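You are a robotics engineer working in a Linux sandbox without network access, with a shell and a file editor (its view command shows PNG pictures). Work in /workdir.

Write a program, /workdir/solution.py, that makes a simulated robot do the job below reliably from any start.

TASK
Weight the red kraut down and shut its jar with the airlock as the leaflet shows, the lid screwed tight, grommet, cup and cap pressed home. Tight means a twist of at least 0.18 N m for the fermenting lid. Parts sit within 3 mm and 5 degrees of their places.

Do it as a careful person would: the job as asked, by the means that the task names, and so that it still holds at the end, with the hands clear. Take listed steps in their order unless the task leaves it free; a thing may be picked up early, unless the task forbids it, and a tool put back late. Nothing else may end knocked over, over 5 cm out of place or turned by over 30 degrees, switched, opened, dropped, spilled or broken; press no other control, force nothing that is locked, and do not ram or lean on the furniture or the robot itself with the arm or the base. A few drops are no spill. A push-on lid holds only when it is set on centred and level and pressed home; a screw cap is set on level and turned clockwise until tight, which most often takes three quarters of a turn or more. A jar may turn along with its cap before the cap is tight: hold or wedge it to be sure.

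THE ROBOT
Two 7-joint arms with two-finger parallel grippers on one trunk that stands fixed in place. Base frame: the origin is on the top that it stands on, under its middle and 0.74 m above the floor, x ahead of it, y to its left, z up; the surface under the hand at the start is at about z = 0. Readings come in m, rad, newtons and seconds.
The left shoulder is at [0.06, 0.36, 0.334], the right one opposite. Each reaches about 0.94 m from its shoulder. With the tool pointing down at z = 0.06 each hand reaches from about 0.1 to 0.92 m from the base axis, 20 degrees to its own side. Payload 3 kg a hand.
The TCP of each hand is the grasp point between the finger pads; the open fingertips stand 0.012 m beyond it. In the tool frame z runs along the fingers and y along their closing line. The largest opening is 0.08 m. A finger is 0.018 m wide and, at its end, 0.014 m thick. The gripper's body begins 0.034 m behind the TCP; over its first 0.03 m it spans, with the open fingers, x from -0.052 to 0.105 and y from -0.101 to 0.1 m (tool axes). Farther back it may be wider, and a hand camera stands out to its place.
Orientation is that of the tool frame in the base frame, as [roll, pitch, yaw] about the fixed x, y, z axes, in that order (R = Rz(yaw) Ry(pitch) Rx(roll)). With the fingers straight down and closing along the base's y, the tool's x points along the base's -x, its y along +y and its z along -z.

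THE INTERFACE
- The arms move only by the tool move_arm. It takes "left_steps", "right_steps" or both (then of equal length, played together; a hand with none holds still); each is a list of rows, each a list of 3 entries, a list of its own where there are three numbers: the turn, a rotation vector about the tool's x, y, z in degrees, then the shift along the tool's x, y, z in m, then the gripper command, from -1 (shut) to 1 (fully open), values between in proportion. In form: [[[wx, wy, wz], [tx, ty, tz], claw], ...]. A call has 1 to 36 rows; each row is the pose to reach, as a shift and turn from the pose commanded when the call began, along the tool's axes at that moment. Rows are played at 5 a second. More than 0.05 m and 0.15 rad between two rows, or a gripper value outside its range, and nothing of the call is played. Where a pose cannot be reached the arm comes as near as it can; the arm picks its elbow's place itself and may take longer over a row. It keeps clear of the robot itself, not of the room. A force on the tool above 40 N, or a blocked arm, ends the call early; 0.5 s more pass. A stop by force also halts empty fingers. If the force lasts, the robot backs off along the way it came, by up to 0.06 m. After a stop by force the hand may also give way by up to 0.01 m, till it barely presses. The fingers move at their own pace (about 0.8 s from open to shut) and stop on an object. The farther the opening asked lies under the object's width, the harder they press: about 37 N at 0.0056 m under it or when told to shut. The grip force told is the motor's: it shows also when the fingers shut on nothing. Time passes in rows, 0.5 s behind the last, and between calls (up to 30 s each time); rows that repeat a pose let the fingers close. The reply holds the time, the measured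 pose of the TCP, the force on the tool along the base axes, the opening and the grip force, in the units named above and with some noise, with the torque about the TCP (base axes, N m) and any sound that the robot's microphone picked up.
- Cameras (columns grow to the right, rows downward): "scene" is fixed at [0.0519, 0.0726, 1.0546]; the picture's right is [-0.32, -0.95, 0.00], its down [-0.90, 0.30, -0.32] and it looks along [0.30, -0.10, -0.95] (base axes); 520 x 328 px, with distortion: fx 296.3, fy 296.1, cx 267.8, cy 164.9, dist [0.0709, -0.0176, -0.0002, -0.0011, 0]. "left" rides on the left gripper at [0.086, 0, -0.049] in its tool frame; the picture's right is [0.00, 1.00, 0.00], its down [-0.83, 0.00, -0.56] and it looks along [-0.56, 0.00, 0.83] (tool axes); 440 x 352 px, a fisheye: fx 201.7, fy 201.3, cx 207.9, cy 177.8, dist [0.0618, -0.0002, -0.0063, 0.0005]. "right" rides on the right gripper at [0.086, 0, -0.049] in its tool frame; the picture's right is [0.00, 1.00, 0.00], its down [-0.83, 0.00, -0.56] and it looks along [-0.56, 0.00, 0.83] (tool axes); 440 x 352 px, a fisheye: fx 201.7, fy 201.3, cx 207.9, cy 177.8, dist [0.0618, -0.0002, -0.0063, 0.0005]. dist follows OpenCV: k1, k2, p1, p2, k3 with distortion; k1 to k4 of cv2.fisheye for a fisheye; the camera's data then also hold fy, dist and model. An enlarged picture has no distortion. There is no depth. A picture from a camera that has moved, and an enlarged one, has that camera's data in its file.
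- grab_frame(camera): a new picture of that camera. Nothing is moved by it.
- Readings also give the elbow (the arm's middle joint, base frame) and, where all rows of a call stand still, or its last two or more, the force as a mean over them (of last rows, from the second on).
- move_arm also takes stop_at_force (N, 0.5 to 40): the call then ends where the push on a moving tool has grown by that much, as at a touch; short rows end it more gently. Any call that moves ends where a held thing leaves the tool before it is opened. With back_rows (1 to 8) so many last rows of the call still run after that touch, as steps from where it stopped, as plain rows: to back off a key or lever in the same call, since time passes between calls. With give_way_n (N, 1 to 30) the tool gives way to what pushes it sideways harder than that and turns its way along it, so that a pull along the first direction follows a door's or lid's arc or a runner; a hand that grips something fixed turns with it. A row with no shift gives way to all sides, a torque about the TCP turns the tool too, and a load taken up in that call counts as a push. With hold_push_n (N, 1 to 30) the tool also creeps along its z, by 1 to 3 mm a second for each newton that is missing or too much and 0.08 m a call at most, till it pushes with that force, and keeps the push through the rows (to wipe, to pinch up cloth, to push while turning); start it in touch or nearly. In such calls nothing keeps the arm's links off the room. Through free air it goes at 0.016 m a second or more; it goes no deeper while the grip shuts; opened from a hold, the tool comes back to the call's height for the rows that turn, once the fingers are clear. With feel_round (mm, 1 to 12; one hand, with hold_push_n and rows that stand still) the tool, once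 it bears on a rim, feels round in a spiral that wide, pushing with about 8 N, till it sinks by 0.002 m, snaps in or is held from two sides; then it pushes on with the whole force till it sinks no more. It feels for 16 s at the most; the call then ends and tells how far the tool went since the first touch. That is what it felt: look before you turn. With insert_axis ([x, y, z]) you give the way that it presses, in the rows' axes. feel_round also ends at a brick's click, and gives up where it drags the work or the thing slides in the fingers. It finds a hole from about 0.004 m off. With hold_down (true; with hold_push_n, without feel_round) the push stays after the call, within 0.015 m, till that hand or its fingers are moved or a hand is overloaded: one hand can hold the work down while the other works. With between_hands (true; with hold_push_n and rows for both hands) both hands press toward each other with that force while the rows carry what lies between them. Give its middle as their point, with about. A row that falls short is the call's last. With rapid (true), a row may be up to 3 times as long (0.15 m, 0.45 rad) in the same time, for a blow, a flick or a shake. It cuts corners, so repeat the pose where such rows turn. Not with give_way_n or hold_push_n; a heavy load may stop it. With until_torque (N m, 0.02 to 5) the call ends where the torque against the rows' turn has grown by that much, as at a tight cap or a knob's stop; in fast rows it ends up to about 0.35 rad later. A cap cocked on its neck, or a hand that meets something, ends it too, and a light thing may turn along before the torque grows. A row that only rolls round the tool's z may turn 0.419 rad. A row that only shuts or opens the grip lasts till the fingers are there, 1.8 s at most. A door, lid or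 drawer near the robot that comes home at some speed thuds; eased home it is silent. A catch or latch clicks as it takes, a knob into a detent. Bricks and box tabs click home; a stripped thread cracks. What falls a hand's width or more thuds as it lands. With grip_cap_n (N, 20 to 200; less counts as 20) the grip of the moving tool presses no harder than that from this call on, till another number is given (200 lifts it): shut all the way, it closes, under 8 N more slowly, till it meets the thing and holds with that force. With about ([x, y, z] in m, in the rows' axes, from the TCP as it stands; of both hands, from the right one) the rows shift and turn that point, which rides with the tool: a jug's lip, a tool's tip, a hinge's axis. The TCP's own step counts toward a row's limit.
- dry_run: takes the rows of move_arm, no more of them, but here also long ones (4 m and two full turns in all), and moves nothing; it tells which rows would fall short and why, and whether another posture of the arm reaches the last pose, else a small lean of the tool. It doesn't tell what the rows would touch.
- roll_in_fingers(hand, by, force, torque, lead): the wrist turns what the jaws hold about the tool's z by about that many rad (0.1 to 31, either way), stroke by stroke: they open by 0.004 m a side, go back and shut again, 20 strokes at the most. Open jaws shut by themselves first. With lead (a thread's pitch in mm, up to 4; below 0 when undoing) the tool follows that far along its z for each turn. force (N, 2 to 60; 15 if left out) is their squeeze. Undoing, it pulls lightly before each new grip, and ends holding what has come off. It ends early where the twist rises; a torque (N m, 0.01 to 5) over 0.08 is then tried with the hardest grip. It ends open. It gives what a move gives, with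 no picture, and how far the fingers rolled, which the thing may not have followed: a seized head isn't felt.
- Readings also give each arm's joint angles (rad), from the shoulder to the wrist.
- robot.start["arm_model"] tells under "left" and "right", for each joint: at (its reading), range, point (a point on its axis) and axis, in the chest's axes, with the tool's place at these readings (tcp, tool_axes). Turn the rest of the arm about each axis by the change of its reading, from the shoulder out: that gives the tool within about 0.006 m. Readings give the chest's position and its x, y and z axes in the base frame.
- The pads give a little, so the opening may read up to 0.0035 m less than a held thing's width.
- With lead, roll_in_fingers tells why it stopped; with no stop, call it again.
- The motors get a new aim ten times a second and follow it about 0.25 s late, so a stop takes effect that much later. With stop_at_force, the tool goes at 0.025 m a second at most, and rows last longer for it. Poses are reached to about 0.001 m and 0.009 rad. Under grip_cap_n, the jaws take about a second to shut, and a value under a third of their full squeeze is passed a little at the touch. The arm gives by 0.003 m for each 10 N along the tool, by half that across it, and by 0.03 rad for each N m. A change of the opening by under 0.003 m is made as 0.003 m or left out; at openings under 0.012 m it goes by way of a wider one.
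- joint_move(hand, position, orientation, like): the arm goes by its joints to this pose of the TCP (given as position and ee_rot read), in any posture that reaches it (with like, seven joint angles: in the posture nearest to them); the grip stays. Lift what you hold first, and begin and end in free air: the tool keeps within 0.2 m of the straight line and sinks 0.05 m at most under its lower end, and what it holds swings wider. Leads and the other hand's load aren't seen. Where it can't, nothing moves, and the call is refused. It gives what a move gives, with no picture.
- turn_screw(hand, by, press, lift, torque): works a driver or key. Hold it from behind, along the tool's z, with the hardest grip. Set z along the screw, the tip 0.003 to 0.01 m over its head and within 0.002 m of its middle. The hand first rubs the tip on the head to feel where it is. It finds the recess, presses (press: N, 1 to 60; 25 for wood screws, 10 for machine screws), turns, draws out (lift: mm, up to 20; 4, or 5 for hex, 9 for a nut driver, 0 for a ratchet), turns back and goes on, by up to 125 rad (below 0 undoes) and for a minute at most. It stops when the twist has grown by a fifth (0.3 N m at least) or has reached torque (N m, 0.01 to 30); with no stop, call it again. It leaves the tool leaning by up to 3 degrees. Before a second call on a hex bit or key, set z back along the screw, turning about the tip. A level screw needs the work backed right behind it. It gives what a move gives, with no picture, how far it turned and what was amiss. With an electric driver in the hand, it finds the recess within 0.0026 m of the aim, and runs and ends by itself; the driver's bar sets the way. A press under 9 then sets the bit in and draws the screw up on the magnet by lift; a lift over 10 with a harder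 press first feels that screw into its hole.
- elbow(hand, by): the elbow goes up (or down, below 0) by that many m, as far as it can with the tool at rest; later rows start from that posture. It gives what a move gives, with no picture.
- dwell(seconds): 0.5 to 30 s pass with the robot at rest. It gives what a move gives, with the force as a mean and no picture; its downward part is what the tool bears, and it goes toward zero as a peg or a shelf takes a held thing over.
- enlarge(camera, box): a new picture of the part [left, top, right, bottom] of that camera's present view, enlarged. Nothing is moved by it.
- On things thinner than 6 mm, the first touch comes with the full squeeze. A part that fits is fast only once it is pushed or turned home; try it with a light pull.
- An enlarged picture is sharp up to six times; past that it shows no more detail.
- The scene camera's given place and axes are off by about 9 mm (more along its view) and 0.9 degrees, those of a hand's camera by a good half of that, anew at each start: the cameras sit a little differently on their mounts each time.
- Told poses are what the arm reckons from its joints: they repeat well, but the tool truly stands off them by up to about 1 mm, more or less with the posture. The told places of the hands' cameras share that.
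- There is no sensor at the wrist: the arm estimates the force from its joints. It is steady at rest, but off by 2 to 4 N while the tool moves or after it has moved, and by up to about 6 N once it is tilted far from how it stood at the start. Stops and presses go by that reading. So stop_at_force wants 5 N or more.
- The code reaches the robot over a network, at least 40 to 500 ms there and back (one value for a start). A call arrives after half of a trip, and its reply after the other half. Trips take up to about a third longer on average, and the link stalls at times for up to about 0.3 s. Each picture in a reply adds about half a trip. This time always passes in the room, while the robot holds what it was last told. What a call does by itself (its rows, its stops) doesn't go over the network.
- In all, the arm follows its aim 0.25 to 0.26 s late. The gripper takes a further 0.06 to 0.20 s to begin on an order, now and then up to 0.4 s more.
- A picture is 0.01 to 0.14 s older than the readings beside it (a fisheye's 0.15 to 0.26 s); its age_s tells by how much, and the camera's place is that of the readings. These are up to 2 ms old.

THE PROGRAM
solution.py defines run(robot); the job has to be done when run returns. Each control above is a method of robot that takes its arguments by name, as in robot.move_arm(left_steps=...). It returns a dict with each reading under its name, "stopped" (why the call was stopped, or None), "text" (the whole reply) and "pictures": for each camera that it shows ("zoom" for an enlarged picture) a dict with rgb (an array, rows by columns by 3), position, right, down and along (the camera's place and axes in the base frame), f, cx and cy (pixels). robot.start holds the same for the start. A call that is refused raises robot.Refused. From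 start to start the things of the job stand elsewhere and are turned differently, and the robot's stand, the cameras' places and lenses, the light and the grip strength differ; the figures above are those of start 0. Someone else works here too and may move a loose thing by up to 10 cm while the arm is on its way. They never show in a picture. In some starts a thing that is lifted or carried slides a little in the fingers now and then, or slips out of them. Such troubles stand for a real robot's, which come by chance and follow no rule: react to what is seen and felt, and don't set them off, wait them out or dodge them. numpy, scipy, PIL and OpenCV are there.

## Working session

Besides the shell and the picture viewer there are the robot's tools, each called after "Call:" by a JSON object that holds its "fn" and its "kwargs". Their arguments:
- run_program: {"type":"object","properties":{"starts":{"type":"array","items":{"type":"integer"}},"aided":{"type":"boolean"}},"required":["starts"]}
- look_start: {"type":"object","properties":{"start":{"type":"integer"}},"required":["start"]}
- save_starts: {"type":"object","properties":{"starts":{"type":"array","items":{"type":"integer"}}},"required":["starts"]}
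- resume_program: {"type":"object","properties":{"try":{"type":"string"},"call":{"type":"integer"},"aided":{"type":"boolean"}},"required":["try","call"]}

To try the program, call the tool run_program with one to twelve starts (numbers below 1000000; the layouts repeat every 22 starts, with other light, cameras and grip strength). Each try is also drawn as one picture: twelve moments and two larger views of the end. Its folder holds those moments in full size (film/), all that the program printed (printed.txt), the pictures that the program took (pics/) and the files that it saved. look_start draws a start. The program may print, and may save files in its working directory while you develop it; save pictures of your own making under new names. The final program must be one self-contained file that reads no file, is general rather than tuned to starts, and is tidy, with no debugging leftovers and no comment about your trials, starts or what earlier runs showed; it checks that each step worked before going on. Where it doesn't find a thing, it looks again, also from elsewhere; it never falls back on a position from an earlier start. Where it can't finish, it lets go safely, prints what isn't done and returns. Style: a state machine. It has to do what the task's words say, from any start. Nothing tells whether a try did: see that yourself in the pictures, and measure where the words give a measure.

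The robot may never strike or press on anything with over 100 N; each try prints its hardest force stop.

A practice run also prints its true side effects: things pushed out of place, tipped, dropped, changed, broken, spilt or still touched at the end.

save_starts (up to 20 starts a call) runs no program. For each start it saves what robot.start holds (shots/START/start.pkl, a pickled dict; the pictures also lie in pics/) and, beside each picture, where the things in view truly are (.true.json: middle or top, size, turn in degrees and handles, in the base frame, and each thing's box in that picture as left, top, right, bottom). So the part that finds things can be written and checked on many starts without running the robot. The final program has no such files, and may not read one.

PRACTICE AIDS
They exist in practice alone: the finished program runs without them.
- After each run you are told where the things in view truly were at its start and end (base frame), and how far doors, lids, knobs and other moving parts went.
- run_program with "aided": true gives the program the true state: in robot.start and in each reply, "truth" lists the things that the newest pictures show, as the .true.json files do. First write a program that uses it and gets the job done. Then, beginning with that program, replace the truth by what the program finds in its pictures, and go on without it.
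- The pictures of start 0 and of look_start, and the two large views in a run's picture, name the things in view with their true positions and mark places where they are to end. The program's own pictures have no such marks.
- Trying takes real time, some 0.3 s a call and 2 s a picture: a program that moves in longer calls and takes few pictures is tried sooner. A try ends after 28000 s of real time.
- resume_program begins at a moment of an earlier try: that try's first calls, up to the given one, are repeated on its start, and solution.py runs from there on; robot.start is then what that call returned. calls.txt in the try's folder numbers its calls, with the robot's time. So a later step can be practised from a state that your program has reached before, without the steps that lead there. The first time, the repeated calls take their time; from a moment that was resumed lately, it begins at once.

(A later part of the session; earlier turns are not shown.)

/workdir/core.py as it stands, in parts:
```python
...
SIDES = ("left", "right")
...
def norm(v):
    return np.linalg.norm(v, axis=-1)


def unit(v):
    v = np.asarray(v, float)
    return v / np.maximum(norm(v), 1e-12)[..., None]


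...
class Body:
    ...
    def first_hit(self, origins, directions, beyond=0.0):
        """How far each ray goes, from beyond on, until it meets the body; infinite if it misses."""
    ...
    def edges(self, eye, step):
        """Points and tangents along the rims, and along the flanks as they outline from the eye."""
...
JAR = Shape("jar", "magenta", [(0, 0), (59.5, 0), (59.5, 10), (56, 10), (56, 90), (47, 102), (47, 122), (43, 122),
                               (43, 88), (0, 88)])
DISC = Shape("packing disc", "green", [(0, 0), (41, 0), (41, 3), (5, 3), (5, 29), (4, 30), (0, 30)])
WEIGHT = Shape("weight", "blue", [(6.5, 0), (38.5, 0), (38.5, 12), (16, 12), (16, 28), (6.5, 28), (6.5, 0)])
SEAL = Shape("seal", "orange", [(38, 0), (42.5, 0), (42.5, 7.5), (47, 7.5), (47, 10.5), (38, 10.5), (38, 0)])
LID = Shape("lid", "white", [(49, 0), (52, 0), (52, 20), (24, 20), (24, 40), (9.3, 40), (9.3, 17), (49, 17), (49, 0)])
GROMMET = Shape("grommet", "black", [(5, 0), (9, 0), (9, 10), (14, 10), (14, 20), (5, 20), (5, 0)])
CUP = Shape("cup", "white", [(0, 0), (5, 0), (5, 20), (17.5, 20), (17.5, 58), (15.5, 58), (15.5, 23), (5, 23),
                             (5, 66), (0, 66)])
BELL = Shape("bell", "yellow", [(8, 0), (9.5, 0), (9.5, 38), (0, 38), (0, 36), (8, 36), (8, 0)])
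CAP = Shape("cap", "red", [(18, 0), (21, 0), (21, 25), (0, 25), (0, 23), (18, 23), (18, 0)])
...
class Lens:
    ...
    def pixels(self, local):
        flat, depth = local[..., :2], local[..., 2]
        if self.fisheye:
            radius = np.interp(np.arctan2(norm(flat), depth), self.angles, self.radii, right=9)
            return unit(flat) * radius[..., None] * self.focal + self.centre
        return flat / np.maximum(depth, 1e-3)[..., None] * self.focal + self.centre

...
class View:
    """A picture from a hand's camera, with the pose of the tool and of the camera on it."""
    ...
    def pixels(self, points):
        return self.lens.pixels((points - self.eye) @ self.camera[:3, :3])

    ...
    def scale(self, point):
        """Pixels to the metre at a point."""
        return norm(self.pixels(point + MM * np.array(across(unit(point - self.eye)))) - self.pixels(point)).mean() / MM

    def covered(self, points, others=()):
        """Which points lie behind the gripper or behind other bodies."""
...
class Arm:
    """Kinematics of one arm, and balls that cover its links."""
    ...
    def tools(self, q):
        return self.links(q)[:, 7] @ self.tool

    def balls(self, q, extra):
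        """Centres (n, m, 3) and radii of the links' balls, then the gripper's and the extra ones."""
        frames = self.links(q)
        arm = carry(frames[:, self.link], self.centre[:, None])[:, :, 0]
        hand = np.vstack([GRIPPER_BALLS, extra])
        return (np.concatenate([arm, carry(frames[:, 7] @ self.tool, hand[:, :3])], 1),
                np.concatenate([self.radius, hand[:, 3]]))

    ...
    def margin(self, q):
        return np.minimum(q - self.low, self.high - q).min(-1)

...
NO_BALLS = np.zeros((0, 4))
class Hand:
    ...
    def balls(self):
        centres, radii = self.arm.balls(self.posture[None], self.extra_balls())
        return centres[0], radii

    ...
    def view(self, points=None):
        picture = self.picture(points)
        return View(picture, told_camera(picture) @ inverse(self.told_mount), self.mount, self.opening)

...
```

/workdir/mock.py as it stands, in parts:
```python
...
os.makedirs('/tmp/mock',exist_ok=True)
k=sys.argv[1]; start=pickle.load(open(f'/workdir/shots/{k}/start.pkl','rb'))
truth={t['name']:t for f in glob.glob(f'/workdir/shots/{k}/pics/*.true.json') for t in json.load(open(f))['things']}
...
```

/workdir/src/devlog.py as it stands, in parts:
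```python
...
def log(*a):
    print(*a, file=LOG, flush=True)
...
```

Call:
{"fn": "run_program", "kwargs": {"starts": [1,2,3,4,5,6,9,11,14,17], "aided": true}}

```text
start 1: the program ran to its end; ended at 231 s after 153 calls; force stops 0; side effects: none; picture: runs/012_start1/film.png
truly, at the start (base frame, m): kraut jar middle [0.272, -0.041, 0.061], turned 98.0 degrees; packing disc middle [0.177, 0.197, 0.025], turned 3.0 degrees; pickling weight middle [0.278, 0.356, 0.021], turned 136.0 degrees; jar seal middle [0.376, 0.135, 0.015], turned 152.0 degrees; airlock bell middle [0.283, -0.312, 0.029], turned 122.0 degrees; fermenting lid middle [0.235, -0.216, 0.03], turned -89.0 degrees; rubber grommet middle [0.328, -0.31, 0.02], turned -25.0 degrees; airlock cup middle [0.434, -0.257, 0.028], turned -57.0 degrees; airlock cap middle [0.427, -0.324, 0.023], turned 166.0 degrees; kraut jar leaflet middle [0.582, 0.037, 0.133], turned -87.0 degrees; kraut jar parts board middle [0.311, -0.245, 0.015], turned -89.0 degrees; blue t-shirt middle [0.285, -0.566, 0.028], its own corners (two of the hem, then the upper outer ends) [[0.222, -0.548, 0.002], [0.251, -0.635, 0.002], [0.281, -0.662, 0.001], [0.241, -0.484, 0.001]], the middle of its top edge [0.385, -0.587, 0.002], 20% lying open
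truly, at the end (base frame, m): kraut jar middle [0.272, -0.041, 0.061], turned 98.0 degrees; packing disc middle [0.177, 0.197, 0.025], turned 3.0 degrees; pickling weight middle [0.278, 0.356, 0.021], turned 136.0 degrees; jar seal middle [0.376, 0.135, 0.015], turned 152.0 degrees; airlock bell middle [0.283, -0.312, 0.029], turned 122.0 degrees; fermenting lid middle [0.235, -0.216, 0.03], turned -89.0 degrees; rubber grommet middle [0.328, -0.31, 0.02], turned -25.0 degrees; airlock cup middle [0.434, -0.257, 0.028], turned -57.0 degrees; airlock cap middle [0.427, -0.324, 0.023], turned 166.0 degrees; blue t-shirt middle [0.285, -0.566, 0.028], its own corners (two of the hem, then the upper outer ends) [[0.222, -0.548, 0.002], [0.251, -0.635, 0.002], [0.281, -0.662, 0.001], [0.241, -0.484, 0.001]], the middle of its top edge [0.385, -0.587, 0.002], 20% lying open

start 2: the program ran to its end; ended at 212 s after 146 calls; force stops 0; side effects: none; picture: runs/012_start2/film.png
truly, at the start (base frame, m): kraut jar middle [0.204, -0.007, 0.061], turned 174.0 degrees; packing disc middle [0.218, 0.322, 0.025], turned 67.0 degrees; pickling weight middle [0.347, 0.315, 0.024], turned 78.0 degrees; jar seal middle [0.309, 0.186, 0.015], turned 65.0 degrees; airlock bell middle [0.311, -0.355, 0.019], turned 94.0 degrees; fermenting lid middle [0.24, -0.2, 0.03], turned -90.0 degrees; rubber grommet middle [0.432, -0.11, 0.01], turned 85.0 degrees; airlock cup middle [0.334, -0.3, 0.028], turned 104.0 degrees; airlock cap middle [0.369, -0.141, 0.023], turned -9.0 degrees; kraut jar leaflet middle [0.59, 0.001, 0.133], turned -90.0 degrees; kraut jar parts board middle [0.301, 0.228, 0.005], turned -93.0 degrees; kraut jar parts board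 middle [0.315, -0.23, 0.015], turned -90.0 degrees
truly, at the end (base frame, m): kraut jar middle [0.204, -0.007, 0.061], turned 174.0 degrees; packing disc middle [0.218, 0.322, 0.025], turned 67.0 degrees; pickling weight middle [0.347, 0.315, 0.024], turned 78.0 degrees; jar seal middle [0.309, 0.186, 0.015], turned 65.0 degrees; airlock bell middle [0.311, -0.355, 0.019], turned 94.0 degrees; fermenting lid middle [0.24, -0.2, 0.03], turned -90.0 degrees; rubber grommet middle [0.432, -0.11, 0.01], turned 85.0 degrees; airlock cup middle [0.334, -0.3, 0.028], turned 104.0 degrees; airlock cap middle [0.369, -0.141, 0.023], turned -9.0 degrees; blue t-shirt middle [0.285, -0.566, 0.028], its own corners (two of the hem, then the upper outer ends) [[0.222, -0.548, 0.002], [0.251, -0.635, 0.002], [0.281, -0.662, 0.001], [0.241, -0.484, 0.001]], the middle of its top edge [0.385, -0.587, 0.002], 20% lying open

start 3: the program ran to its end; ended at 215 s after 146 calls; force stops 0; side effects: none; picture: runs/012_start3/film.png
truly, at the start (base frame, m): kraut jar middle [0.346, -0.004, 0.061], turned 89.0 degrees; packing disc middle [0.154, 0.239, 0.023], turned -102.0 degrees; pickling weight middle [0.291, 0.327, 0.024], turned 159.0 degrees; jar seal middle [0.349, 0.195, 0.015], turned -156.0 degrees; airlock bell middle [0.376, -0.231, 0.029], turned -143.0 degrees; fermenting lid middle [0.271, -0.177, 0.03], turned -155.0 degrees; rubber grommet middle [0.336, -0.291, 0.02], turned 158.0 degrees; airlock cup middle [0.359, -0.352, 0.024], turned -90.0 degrees; airlock cap middle [0.467, -0.334, 0.019], turned 145.0 degrees; kraut jar leaflet middle [0.587, -0.022, 0.133], turned -89.0 degrees; blue t-shirt middle [0.285, -0.566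, 0.028], its own corners (two of the hem, then the upper outer ends) [[0.222, -0.548, 0.002], [0.251, -0.635, 0.002], [0.281, -0.662, 0.001], [0.241, -0.484, 0.001]], the middle of its top edge [0.385, -0.587, 0.002], 20% lying open; kraut jar parts board middle [0.315, 0.23, 0.005], turned -90.0 degrees; kraut jar parts board middle [0.315, -0.23, 0.015], turned -90.0 degrees
truly, at the end (base frame, m): kraut jar middle [0.346, -0.004, 0.061], turned 89.0 degrees; packing disc middle [0.154, 0.239, 0.023], turned -102.0 degrees; pickling weight middle [0.291, 0.327, 0.024], turned 159.0 degrees; jar seal middle [0.349, 0.195, 0.015], turned -156.0 degrees; airlock bell middle [0.376, -0.231, 0.029], turned -143.0 degrees; fermenting lid middle [0.271, -0.177, 0.03], turned -155.0 degrees; rubber grommet middle [0.336, -0.291, 0.02], turned 158.0 degrees; airlock cup middle [0.359, -0.352, 0.024], turned -90.0 degrees; airlock cap middle [0.467, -0.334, 0.019], turned 145.0 degrees; blue t-shirt middle [0.285, -0.566, 0.028], its own corners (two of the hem, then the upper outer ends) [[0.222, -0.548, 0.002], [0.251, -0.635, 0.002], [0.281, -0.662, 0.001], [0.241, -0.484, 0.001]], the middle of its top edge [0.385, -0.587, 0.002], 20% lying open

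start 4: the program ran to its end; ended at 195 s after 153 calls; force stops 0; side effects: none; picture: runs/012_start4/film.png
truly, at the start (base frame, m): kraut jar middle [0.269, -0.009, 0.061], turned -91.0 degrees; packing disc middle [0.152, 0.237, 0.022], turned 100.0 degrees; pickling weight middle [0.284, 0.318, 0.024], turned -6.0 degrees; jar seal middle [0.397, 0.141, 0.015], turned 113.0 degrees; airlock bell middle [0.32, -0.165, 0.029], turned -31.0 degrees; fermenting lid middle [0.236, -0.204, 0.03], turned -89.0 degrees; rubber grommet middle [0.423, -0.201, 0.02], turned 150.0 degrees; airlock cup middle [0.409, -0.262, 0.028], turned 135.0 degrees; airlock cap middle [0.343, -0.31, 0.023], turned -86.0 degrees; kraut jar leaflet middle [0.577, 0.064, 0.133], turned -92.0 degrees; kraut jar parts board middle [0.315, 0.23, 0.005], turned -90.0 degrees
truly, at the end (base frame, m): kraut jar middle [0.269, -0.009, 0.061], turned -91.0 degrees; packing disc middle [0.104, 0.206, 0.015], turned 103.0 degrees; pickling weight middle [0.284, 0.318, 0.024], turned -6.0 degrees; jar seal middle [0.397, 0.141, 0.015], turned 113.0 degrees; airlock bell middle [0.32, -0.165, 0.029], turned -31.0 degrees; fermenting lid middle [0.236, -0.204, 0.03], turned -89.0 degrees; rubber grommet middle [0.423, -0.201, 0.02], turned 150.0 degrees; airlock cup middle [0.409, -0.262, 0.028], turned 135.0 degrees; airlock cap middle [0.343, -0.31, 0.023], turned -86.0 degrees; blue t-shirt middle [0.285, -0.566, 0.028], its own corners (two of the hem, then the upper outer ends) [[0.222, -0.548, 0.002], [0.251, -0.635, 0.002], [0.281, -0.662, 0.001], [0.241, -0.484, 0.001]], the middle of its top edge [0.385, -0.587, 0.002], 20% lying open

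start 5: the program ran to its end; ended at 183 s after 137 calls; force stops 0; side effects: none; picture: runs/012_start5/film.png
truly, at the start (base frame, m): kraut jar middle [0.219, 0.024, 0.061], turned 87.0 degrees; packing disc middle [0.169, 0.258, 0.025], turned -117.0 degrees; pickling weight middle [0.293, 0.338, 0.024], turned -106.0 degrees; jar seal middle [0.314, 0.201, 0.015], turned -80.0 degrees; airlock bell middle [0.425, -0.098, 0.01], turned -8.0 degrees; fermenting lid middle [0.265, -0.196, 0.03], turned 38.0 degrees; rubber grommet middle [0.478, -0.251, 0.01], turned -113.0 degrees; airlock cup middle [0.282, -0.328, 0.028], turned 12.0 degrees; airlock cap middle [0.434, -0.324, 0.023], turned 76.0 degrees; kraut jar leaflet middle [0.58, 0.009, 0.133], turned -93.0 degrees; kraut jar parts board middle [0.315, -0.23, 0.015], turned -90.0 degrees; kraut jar parts board middle [0.286, 0.274, 0.005], turned -88.0 degrees
truly, at the end (base frame, m): kraut jar middle [0.219, 0.024, 0.061], turned 87.0 degrees; packing disc middle [0.169, 0.258, 0.025], turned -117.0 degrees; pickling weight middle [0.293, 0.338, 0.024], turned -106.0 degrees; jar seal middle [0.314, 0.201, 0.015], turned -80.0 degrees; airlock bell middle [0.425, -0.098, 0.01], turned -8.0 degrees; fermenting lid middle [0.265, -0.196, 0.03], turned 38.0 degrees; rubber grommet middle [0.478, -0.251, 0.01], turned -113.0 degrees; airlock cup middle [0.282, -0.328, 0.028], turned 12.0 degrees; airlock cap middle [0.434, -0.324, 0.023], turned 76.0 degrees; blue t-shirt middle [0.285, -0.566, 0.028], its own corners (two of the hem, then the upper outer ends) [[0.222, -0.548, 0.002], [0.251, -0.635, 0.002], [0.281, -0.662, 0.001], [0.241, -0.484, 0.001]], the middle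 of its top edge [0.385, -0.587, 0.002], 20% lying open; kraut jar parts board middle [0.286, 0.274, 0.005], turned -88.0 degrees

start 6: the program ran to its end; ended at 223 s after 165 calls; force stops 0; side effects: none; picture: runs/012_start6/film.png
truly, at the start (base frame, m): kraut jar middle [0.202, -0.067, 0.061], turned 83.0 degrees; packing disc middle [0.328, 0.098, 0.025], turned 67.0 degrees; pickling weight middle [0.199, 0.193, 0.024], turned -76.0 degrees; jar seal middle [0.399, 0.247, 0.015], turned 179.0 degrees; airlock bell middle [0.3, -0.462, 0.009], turned -179.0 degrees; fermenting lid middle [0.24, -0.3, 0.03], turned -90.0 degrees; rubber grommet middle [0.432, -0.252, 0.02], turned 28.0 degrees; airlock cup middle [0.356, -0.31, 0.028], turned -154.0 degrees; airlock cap middle [0.337, -0.258, 0.023], turned 1.0 degrees; kraut jar leaflet middle [0.587, -0.077, 0.133], turned -88.0 degrees; kraut jar parts board middle [0.315, -0.33, 0.015], turned -90.0 degrees; blue t-shirt middle [0.285, -0.666, 0.028], its own corners (two of the hem, then the upper outer ends) [[0.222, -0.648, 0.002], [0.251, -0.735, 0.002], [0.281, -0.762, 0.001], [0.241, -0.584, 0.001]], the middle of its top edge [0.385, -0.687, 0.002], 20% lying open; kraut jar parts board middle [0.294, 0.174, 0.005], turned -95.0 degrees
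truly, at the end (base frame, m): kraut jar middle [0.202, -0.067, 0.061], turned 83.0 degrees; packing disc middle [0.328, 0.098, 0.025], turned 67.0 degrees; pickling weight middle [0.199, 0.193, 0.024], turned -76.0 degrees; jar seal middle [0.399, 0.247, 0.015], turned 179.0 degrees; airlock bell middle [0.3, -0.462, 0.009], turned -179.0 degrees; fermenting lid middle [0.24, -0.3, 0.03], turned -90.0 degrees; rubber grommet middle [0.432, -0.252, 0.02], turned 28.0 degrees; airlock cup middle [0.356, -0.31, 0.028], turned -154.0 degrees; airlock cap middle [0.337, -0.258, 0.023], turned 1.0 degrees; kraut jar parts board middle [0.315, -0.33, 0.015], turned -90.0 degrees

start 9: the program ran to its end; ended at 189 s after 148 calls; force stops 0; side effects: none; picture: runs/012_start9/film.png
truly, at the start (base frame, m): kraut jar middle [0.307, 0.003, 0.061], turned -76.0 degrees; packing disc middle [0.159, 0.237, 0.025], turned -82.0 degrees; pickling weight middle [0.281, 0.353, 0.024], turned -66.0 degrees; jar seal middle [0.359, 0.192, 0.015], turned 177.0 degrees; airlock bell middle [0.35, -0.307, 0.029], turned -72.0 degrees; fermenting lid middle [0.246, -0.175, 0.03], turned -178.0 degrees; rubber grommet middle [0.26, -0.344, 0.02], turned 163.0 degrees; airlock cup middle [0.367, -0.065, 0.018], turned -111.0 degrees; airlock cap middle [0.407, -0.27, 0.023], turned 84.0 degrees; kraut jar leaflet middle [0.591, 0.02, 0.133], turned -90.0 degrees; kraut jar parts board middle [0.309, -0.238, 0.015], turned -89.0 degrees
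truly, at the end (base frame, m): kraut jar middle [0.307, 0.003, 0.061], turned -76.0 degrees; packing disc middle [0.159, 0.237, 0.025], turned -82.0 degrees; pickling weight middle [0.281, 0.353, 0.024], turned -66.0 degrees; jar seal middle [0.359, 0.192, 0.015], turned 177.0 degrees; airlock bell middle [0.35, -0.307, 0.029], turned -72.0 degrees; fermenting lid middle [0.246, -0.175, 0.03], turned -178.0 degrees; rubber grommet middle [0.26, -0.344, 0.02], turned 163.0 degrees; airlock cup middle [0.367, -0.065, 0.018], turned -111.0 degrees; airlock cap middle [0.407, -0.27, 0.023], turned 84.0 degrees; blue t-shirt middle [0.285, -0.566, 0.028], its own corners (two of the hem, then the upper outer ends) [[0.222, -0.548, 0.002], [0.251, -0.635, 0.002], [0.281, -0.662, 0.001], [0.241, -0.484, 0.001]], the middle of its top edge [0.385, -0.587, 0.002], 20% lying open; kraut jar parts board middle [0.301, 0.259, 0.005], turned -83.0 degrees

start 11: the program ran to its end; ended at 210 s after 152 calls; force stops 0; side effects: none; picture: runs/012_start11/film.png
truly, at the start (base frame, m): kraut jar middle [0.282, 0.018, 0.061], turned -77.0 degrees; pickling weight middle [0.269, 0.216, 0.024], turned -113.0 degrees; jar seal middle [0.403, 0.301, 0.015], turned -116.0 degrees; airlock bell middle [0.381, -0.302, 0.029], turned 114.0 degrees; fermenting lid middle [0.276, -0.141, 0.03], turned 159.0 degrees; rubber grommet middle [0.356, -0.248, 0.02], turned 104.0 degrees; airlock cup middle [0.419, -0.168, 0.028], turned 43.0 degrees; airlock cap middle [0.411, -0.106, 0.018], turned -77.0 degrees; kraut jar leaflet middle [0.589, 0.011, 0.133], turned -89.0 degrees; kraut jar parts board middle [0.315, -0.23, 0.015], turned -90.0 degrees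; blue t-shirt middle [0.285, -0.566, 0.028], its own corners (two of the hem, then the upper outer ends) [[0.222, -0.548, 0.002], [0.251, -0.635, 0.002], [0.281, -0.662, 0.001], [0.241, -0.484, 0.001]], the middle of its top edge [0.385, -0.587, 0.002], 20% lying open
truly, at the end (base frame, m): kraut jar middle [0.282, 0.018, 0.061], turned -77.0 degrees; packing disc middle [0.149, 0.22, 0.022], turned -170.0 degrees; pickling weight middle [0.269, 0.216, 0.024], turned -113.0 degrees; jar seal middle [0.403, 0.301, 0.015], turned -116.0 degrees; airlock bell middle [0.381, -0.302, 0.029], turned 114.0 degrees; fermenting lid middle [0.276, -0.141, 0.03], turned 159.0 degrees; rubber grommet middle [0.356, -0.248, 0.02], turned 104.0 degrees; airlock cup middle [0.419, -0.168, 0.028], turned 43.0 degrees; airlock cap middle [0.411, -0.106, 0.018], turned -77.0 degrees; blue t-shirt middle [0.285, -0.566, 0.028], its own corners (two of the hem, then the upper outer ends) [[0.222, -0.548, 0.002], [0.251, -0.635, 0.002], [0.281, -0.662, 0.001], [0.241, -0.484, 0.001]], the middle of its top edge [0.385, -0.587, 0.002], 20% lying open

start 14: the program ran to its end; ended at 179 s after 146 calls; force stops 0; side effects: none; picture: runs/012_start14/film.png
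truly, at the start (base frame, m): kraut jar middle [0.257, -0.108, 0.061], turned -90.0 degrees; packing disc middle [0.362, 0.226, 0.025], turned -27.0 degrees; pickling weight middle [0.214, 0.227, 0.024], turned -71.0 degrees; jar seal middle [0.352, 0.036, 0.015], turned 2.0 degrees; airlock bell middle [0.416, -0.237, 0.029], turned 93.0 degrees; fermenting lid middle [0.288, -0.241, 0.03], turned 89.0 degrees; rubber grommet middle [0.285, -0.408, 0.02], turned -123.0 degrees; airlock cup middle [0.569, -0.413, 0.017], turned -177.0 degrees; airlock cap middle [0.361, -0.346, 0.023], turned -146.0 degrees; kraut jar leaflet middle [0.582, -0.16, 0.133], turned -88.0 degrees; kraut jar parts board middle [0.315, -0.33, 0.015], turned -90.0 degrees; kraut jar parts board middle [0.315, 0.13, 0.005], turned -90.0 degrees; blue t-shirt middle [0.285, -0.666, 0.028], its own corners (two of the hem, then the upper outer ends) [[0.222, -0.648, 0.002], [0.251, -0.735, 0.002], [0.281, -0.762, 0.001], [0.241, -0.584, 0.001]], the middle of its top edge [0.385, -0.687, 0.002], 20% lying open
truly, at the end (base frame, m): kraut jar middle [0.257, -0.108, 0.061], turned -90.0 degrees; packing disc middle [0.362, 0.226, 0.025], turned -27.0 degrees; pickling weight middle [0.214, 0.227, 0.024], turned -71.0 degrees; jar seal middle [0.352, 0.036, 0.015], turned 2.0 degrees; airlock bell middle [0.416, -0.237, 0.029], turned 93.0 degrees; fermenting lid middle [0.288, -0.241, 0.03], turned 89.0 degrees; rubber grommet middle [0.285, -0.408, 0.02], turned -123.0 degrees; airlock cup middle [0.569, -0.413, 0.017], turned -177.0 degrees; airlock cap middle [0.361, -0.346, 0.023], turned -146.0 degrees; kraut jar parts board middle [0.315, -0.33, 0.015], turned -90.0 degrees

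start 17: the program ran to its end; ended at 234 s after 156 calls; force stops 0; side effects: none; picture: runs/012_start17/film.png
truly, at the start (base frame, m): kraut jar middle [0.234, -0.01, 0.061], turned 124.0 degrees; packing disc middle [0.215, 0.145, 0.025], turned -19.0 degrees; pickling weight middle [0.317, 0.328, 0.024], turned 35.0 degrees; jar seal middle [0.346, 0.152, 0.015], turned -97.0 degrees; airlock bell middle [0.441, -0.189, 0.029], turned 80.0 degrees; fermenting lid middle [0.24, -0.2, 0.03], turned -90.0 degrees; rubber grommet middle [0.269, -0.381, 0.01], turned 73.0 degrees; airlock cup middle [0.402, -0.161, 0.028], turned -77.0 degrees; airlock cap middle [0.455, -0.312, 0.023], turned -13.0 degrees; kraut jar leaflet middle [0.583, -0.016, 0.133], turned -91.0 degrees; kraut jar parts board middle [0.315, -0.23, 0.015], turned -90.0 degrees; blue t-shirt middle [0.285, -0.566, 0.028], its own corners (two of the hem, then the upper outer ends) [[0.222, -0.548, 0.002], [0.251, -0.635, 0.002], [0.281, -0.662, 0.001], [0.241, -0.484, 0.001]], the middle of its top edge [0.385, -0.587, 0.002], 20% lying open; kraut jar parts board middle [0.309, 0.235, 0.005], turned -90.0 degrees
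truly, at the end (base frame, m): kraut jar middle [0.234, -0.01, 0.061], turned 124.0 degrees; packing disc middle [0.215, 0.145, 0.025], turned -19.0 degrees; pickling weight middle [0.317, 0.328, 0.024], turned 35.0 degrees; jar seal middle [0.346, 0.152, 0.015], turned -97.0 degrees; airlock bell middle [0.441, -0.189, 0.029], turned 80.0 degrees; fermenting lid middle [0.24, -0.2, 0.03], turned -90.0 degrees; rubber grommet middle [0.269, -0.381, 0.01], turned 73.0 degrees; airlock cup middle [0.402, -0.161, 0.028], turned -77.0 degrees; airlock cap middle [0.455, -0.312, 0.023], turned -13.0 degrees; blue t-shirt middle [0.285, -0.566, 0.028], its own corners (two of the hem, then the upper outer ends) [[0.222, -0.548, 0.002], [0.251, -0.635, 0.002], [0.281, -0.662, 0.001], [0.241, -0.484, 0.001]], the middle of its top edge [0.385, -0.587, 0.002], 20% lying open
```

```bash
cd /workdir && cat > /tmp/t_ref.py <<'EOF'
import sys,pickle,glob; sys.path.insert(0,'/workdir')
from core import *
np.set_printoptions(precision=2,suppress=True,linewidth=170)
rows=[]
for d in sorted(glob.glob('runs/012_start*')):
    k=d.split('start')[1]; st=pickle.load(open(f'shots/{k}/start.pkl','rb')); arms={h:Arm(h,st) for h in SIDES}
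    L=pickle.load(open(d+'/log.pkl','rb'))
    for h,q0,q1,got in L['hops']:
        a=arms[h]; q=np.linspace(q0,q1,12); c,r=a.balls(q,NO_BALLS); n=len(a.radius)
        own=norm(c[:,n-2:,None]-c[:,None,:8])-r[n-2:,None]-r[:8]
        T=a.tools(q)
        i=np.unravel_index(own[1:].argmin(),own[1:].shape)
        rows.append((got is None,k,h,own[-1].min()*1e3,own[1:].min()*1e3,i,a.margin(q1),q1,T[-1,:3,3],abs(q1-q0).max(),None if got is None else abs(got-q1).max()))
bad=[r for r in rows if r[0]]; good=[r for r in rows if not r[0]]
print(len(bad),len(good))
for r in bad[::max(1,len(bad)//28)]: print(r[1],r[2][0],'end %.0f path %.0f'%(r[3],r[4]),[int(x) for x in r[5]],'m %.2f'%r[6],r[7],r[8],'%.1f'%r[9])
print('good, closest'); 
for r in sorted(good,key=lambda r:r[4])[:8]: print(r[1],r[2][0],'end %.0f path %.0f'%(r[3],r[4]),[int(x) for x in r[5]],'m %.2f'%r[6],r[7],r[8],'%.1f %.2f'%(r[9],r[10]))
print('good, limits'); 
for r in sorted(good,key=lambda r:r[6])[:8]: print(r[1],r[2][0],'end %.0f path %.0f'%(r[3],r[4]),[int(x) for x in r[5]],'m %.2f'%r[6],r[7],r[8],'%.1f %.2f'%(r[9],r[10]))
print(np.percentile([r[10] for r in good],[50,90,99,100]))
EOF
python3 /tmp/t_ref.py; grep -h '^setback\|^calib False\|Traceback' runs/012*/log.txt | sort | uniq -c
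```

```text
30 639
11 l end 12 path 12 [10, 5, 1] m 0.14 [ 0.17  0.14  1.28  2.88  2.54 -0.44 -0.07] [0.14 0.21 0.1 ] 1.3
14 l end 13 path 12 [8, 5, 1] m 0.14 [-0.64 -0.38  1.37  2.89 -2.47 -0.34 -2.53] [0.2  0.22 0.1 ] 1.5
14 l end 85 path 24 [0, 12, 3] m 0.17 [-0.5  -0.22  1.26  2.87 -1.22 -0.38 -0.95] [0.25 0.02 0.16] 1.2
14 l end 81 path 23 [0, 12, 3] m 0.15 [-0.41 -0.25  1.17  2.89 -1.22 -0.35 -1.08] [0.25 0.03 0.16] 1.3
14 l end 89 path 24 [0, 12, 3] m 0.18 [-0.5  -0.21  1.25  2.86 -1.22 -0.39 -0.9 ] [0.26 0.02 0.17] 1.3
14 l end 79 path 23 [0, 12, 3] m 0.14 [-0.36 -0.26  1.12  2.9  -1.22 -0.34 -1.13] [0.25 0.04 0.16] 1.2
14 l end 86 path 25 [0, 12, 3] m 0.14 [-0.28 -0.28  0.98  2.89 -1.16  0.25 -0.62] [0.35 0.14 0.14] 1.3
14 l end 90 path 25 [0, 12, 3] m 0.14 [-0.24 -0.27  0.89  2.9  -1.14  0.25 -0.55] [0.36 0.15 0.14] 1.3
14 l end 85 path 24 [0, 12, 3] m 0.13 [-0.22 -0.28  0.96  2.9  -1.21  0.24 -0.66] [0.33 0.13 0.14] 1.3
14 l end 84 path 25 [0, 12, 3] m 0.13 [-0.36 -0.29  0.98  2.9  -1.06  0.26 -0.52] [0.37 0.17 0.14] 1.4
14 l end 79 path 25 [0, 12, 3] m 0.12 [-0.39 -0.3   0.97  2.92 -1.    0.25 -0.48] [0.37 0.19 0.14] 1.5
2 l end 11 path 11 [10, 5, 1] m 0.13 [-0.69  0.14  1.37  2.88  2.56 -0.44 -0.07] [0.22 0.31 0.1 ] 1.3
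3 l end 13 path 13 [10, 12, 3] m 0.13 [-0.07  0.16  1.41  2.89  2.56 -0.45  0.07] [0.15 0.23 0.1 ] 1.3
3 l end 48 path 48 [10, 8, 2] m 0.07 [-1.1   1.12  1.68  2.97 -1.07  1.46  0.72] [0.18 0.2  0.12] 1.0
3 l end 48 path 48 [10, 8, 2] m 0.08 [-0.97  1.38  1.62  2.96 -1.21  1.73  0.68] [0.16 0.2  0.12] 0.4
4 l end 15 path 15 [10, 5, 1] m 0.14 [-0.01  0.16  1.35  2.89  2.57 -0.44  0.07] [0.15 0.22 0.1 ] 1.3
6 r end 8 path 8 [10, 12, 4] m 0.14 [-1.07 -0.26  1.16  2.9  -2.53 -0.42  0.82] [ 0.24 -0.3   0.12] 1.5
6 r end 8 path 8 [10, 12, 4] m 0.14 [-1.07 -0.26  1.16  2.9  -2.52 -0.42  0.03] [ 0.24 -0.3   0.12] 1.5
6 r end 8 path 8 [10, 12, 4] m 0.14 [-1.06 -0.25  1.16  2.9  -2.54 -0.42  0.31] [ 0.24 -0.3   0.12] 1.5
6 r end 8 path 8 [10, 12, 4] m 0.14 [-1.07 -0.27  1.16  2.9  -2.51 -0.42  0.54] [ 0.24 -0.3   0.12] 1.5
6 r end 8 path 8 [10, 12, 4] m 0.14 [-1.07 -0.26  1.16  2.9  -2.52 -0.42  1.33] [ 0.24 -0.3   0.12] 1.5
6 r end 6 path 6 [10, 5, 1] m 0.07 [-0.2  -0.09 -0.01  2.96 -2.54 -0.31  1.05] [ 0.24 -0.31  0.11] 1.5
6 r end 4 path 4 [10, 2, 1] m 0.10 [ 0.76 -0.07  0.07  2.94  2.59 -0.33 -0.99] [ 0.23 -0.29  0.11] 1.0
6 r end 15 path 15 [10, 0, 4] m 0.13 [-0.57 -0.34  1.03  2.91 -1.47 -0.33 -1.88] [ 0.32 -0.13  0.16] 1.0
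9 l end 17 path 17 [10, 5, 1] m 0.12 [-0.08  0.15  1.39  2.88  2.57 -0.45  0.03] [0.16 0.22 0.1 ] 1.3
9 r end 15 path 15 [9, 5, 1] m 0.08 [-0.36 -0.02 -0.11  2.96 -2.41 -0.26  0.91] [ 0.25 -0.36  0.1 ] 1.5
9 r end 23 path 19 [7, 0, 4] m 0.16 [-1.16 -0.17  1.19  2.88 -1.21 -0.37 -0.39] [ 0.43 -0.23  0.16] 1.2
9 r end 25 path 20 [7, 0, 4] m 0.17 [-1.24 -0.15  1.25  2.87 -1.21 -0.38 -0.33] [ 0.43 -0.23  0.16] 1.2
9 r end 23 path 19 [7, 0, 4] m 0.15 [-1.02 -0.18  1.05  2.89 -1.22 -0.35 -0.44] [ 0.42 -0.23  0.17] 1.2
9 r end 25 path 16 [7, 0, 4] m 0.15 [-1.22 -0.19  1.2   2.88 -1.06 -0.27 -0.54] [ 0.45 -0.28  0.15] 1.4
good, closest
9 l end 7 path 6 [9, 0, 3] m 0.10 [-0.27 -1.31  1.52  2.94  1.14  1.62 -0.81] [0.19 0.21 0.12] 1.3 0.10
11 l end 7 path 7 [10, 0, 3] m 0.13 [-0.18 -0.73  1.35  2.91  1.58  0.83 -0.43] [0.25 0.08 0.14] 0.7 0.06
5 l end 7 path 7 [10, 0, 3] m 0.13 [-0.64 -0.75  1.58  2.91  1.34  0.78  0.21] [0.31 0.2  0.1 ] 1.6 0.05
9 l end 20 path 7 [0, 0, 3] m 0.17 [-0.47 -0.64  1.36  2.86  1.56  1.04 -0.74] [0.27 0.09 0.13] 0.6 0.06
11 l end 12 path 7 [1, 0, 3] m 0.11 [-0.22 -1.19  1.5   2.92  1.12  1.54 -0.72] [0.18 0.19 0.12] 0.8 0.09
4 l end 9 path 9 [10, 0, 3] m 0.07 [ 0.21 -0.9   1.45  2.96  0.96  1.24 -0.72] [0.11 0.17 0.11] 1.0 0.04
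5 l end 60 path 10 [0, 0, 3] m 0.14 [-0.25 -0.37  0.99  2.9   0.73  0.6  -1.38] [0.33 0.17 0.14] 1.6 0.03
5 l end 10 path 10 [10, 12, 3] m 0.12 [-0.32  0.18  1.48  2.9   2.55 -0.46  0.17] [0.17 0.24 0.1 ] 1.3 0.01
good, limits
1 l end 95 path 37 [0, 13, 3] m 0.07 [ 0.22 -0.18  0.38  2.97 -0.98  0.3   0.55] [0.32 0.18 0.12] 1.4 0.01
11 r end 67 path 67 [10, 1, 4] m 0.07 [-0.41 -0.17  0.91  2.97  0.46  0.31 -0.99] [ 0.36 -0.25  0.1 ] 0.8 0.09
3 r end 51 path 51 [10, 1, 4] m 0.07 [-0.85 -0.72  1.49  2.97  1.3   0.75 -0.07] [ 0.34 -0.29  0.1 ] 1.6 0.06
3 r end 105 path 105 [10, 2, 1] m 0.07 [-0.32  0.29  1.2   2.6   2.55 -0.51 -0.44] [ 0.27 -0.18  0.12] 1.3 0.03
2 r end 109 path 109 [10, 12, 4] m 0.07 [-0.8   0.27  1.17  2.59  2.61 -0.5   1.09] [ 0.33 -0.3   0.12] 0.6 0.02
1 l end 19 path 16 [1, 12, 3] m 0.07 [ 0.38 -0.06  0.04  2.96 -2.45 -0.28  1.05] [0.18 0.21 0.1 ] 1.3 0.21
4 l end 9 path 9 [10, 0, 3] m 0.07 [ 0.21 -0.9   1.45  2.96  0.96  1.24 -0.72] [0.11 0.17 0.11] 1.0 0.04
2 l end 123 path 35 [0, 12, 3] m 0.07 [-0.76  0.33  1.09  2.57  2.51 -0.5   0.35] [0.35 0.32 0.11] 0.3 0.01
[0.03 0.12 0.29 0.42]
      3 setback cup the right hand cannot get there
      1 setback grommet joint_move was refused: it found no way there; nothing moved
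      1 setback lid joint_move was refused: it found no way there; nothing moved
      1 setback packing disc joint_move was refused: it found no way there; nothing moved
      8 setback packing disc the left hand cannot get there
      2 setback weight joint_move was refused: it found no way there; nothing moved
```

```bash
cd /workdir && cat > data.py <<'EOF'
import sys,pickle,glob; sys.path.insert(0,'/workdir')
from core import *
np.set_printoptions(precision=2,suppress=True,linewidth=170)
NAMES = {'kraut jar': JAR, 'packing disc': DISC, 'pickling weight': WEIGHT, 'jar seal': SEAL, 'fermenting lid': LID,
         'rubber grommet': GROMMET, 'airlock cup': CUP, 'airlock bell': BELL, 'airlock cap': CAP}
NAME={v:k for k,v in NAMES.items()}
def load(pat='runs/012_start*'):
    for d in sorted(glob.glob('/workdir/'+pat),key=lambda s:(s.split('_start')[0],int(s.split('start')[1]))):
        try: yield int(d.split('start')[1]),pickle.load(open(d+'/log.pkl','rb'))
        except FileNotFoundError: pass
def draw(view,bodies,size=330,others=(),col=(0,0,255)):
    im=np.clip(view.rgb[...,::-1],0,255).astype(np.uint8); k=size/im.shape[1]
    im=cv2.resize(im,None,fx=k,fy=k,interpolation=cv2.INTER_CUBIC if k>1 else cv2.INTER_AREA)
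    for b in bodies:
        if b is None: continue
        P,T=b.edges(view.eye,7/k/view.scale(b.middle)); vis=np.isinf(b.first_hit(P,unit(view.eye-P),0.0005))&~view.covered(P,others)
        for u in view.pixels(P[vis]):
            if abs(u).max()<2000: cv2.circle(im,tuple(np.round(((u+.5)*k-.5)*16).astype(int)),13,(255,255,0) if b.shape.colour in('red','magenta','orange') else col,-1,cv2.LINE_AA,4)
    return im
def sheet(ims,cols,name='v/m.png'):
    h=max(i.shape[0] for i in ims); w=max(i.shape[1] for i in ims); M=np.zeros((-(-len(ims)//cols)*h,cols*w,3),np.uint8)
    for k,i in enumerate(ims): M[k//cols*h:k//cols*h+i.shape[0],k%cols*w:k%cols*w+i.shape[1]]=i if i.ndim==3 else i[...,None]
    cv2.imwrite('/workdir/'+name,M)
def label(im,t):
    cv2.putText(im,t,(2,12),cv2.FONT_HERSHEY_SIMPLEX,0.42,(255,0,255),1); return im
EOF
python3 - <<'EOF'
from data import *
ims=[]
for k,L in load():
    sv=[s for s in L['store'] if s[0]=='survey']
    for i in (1,3): ims.append(label(draw(View(*sv[i][2]),[],300),str(k)))
sheet(ims,5)
EOF
```

```text
(no output)
```

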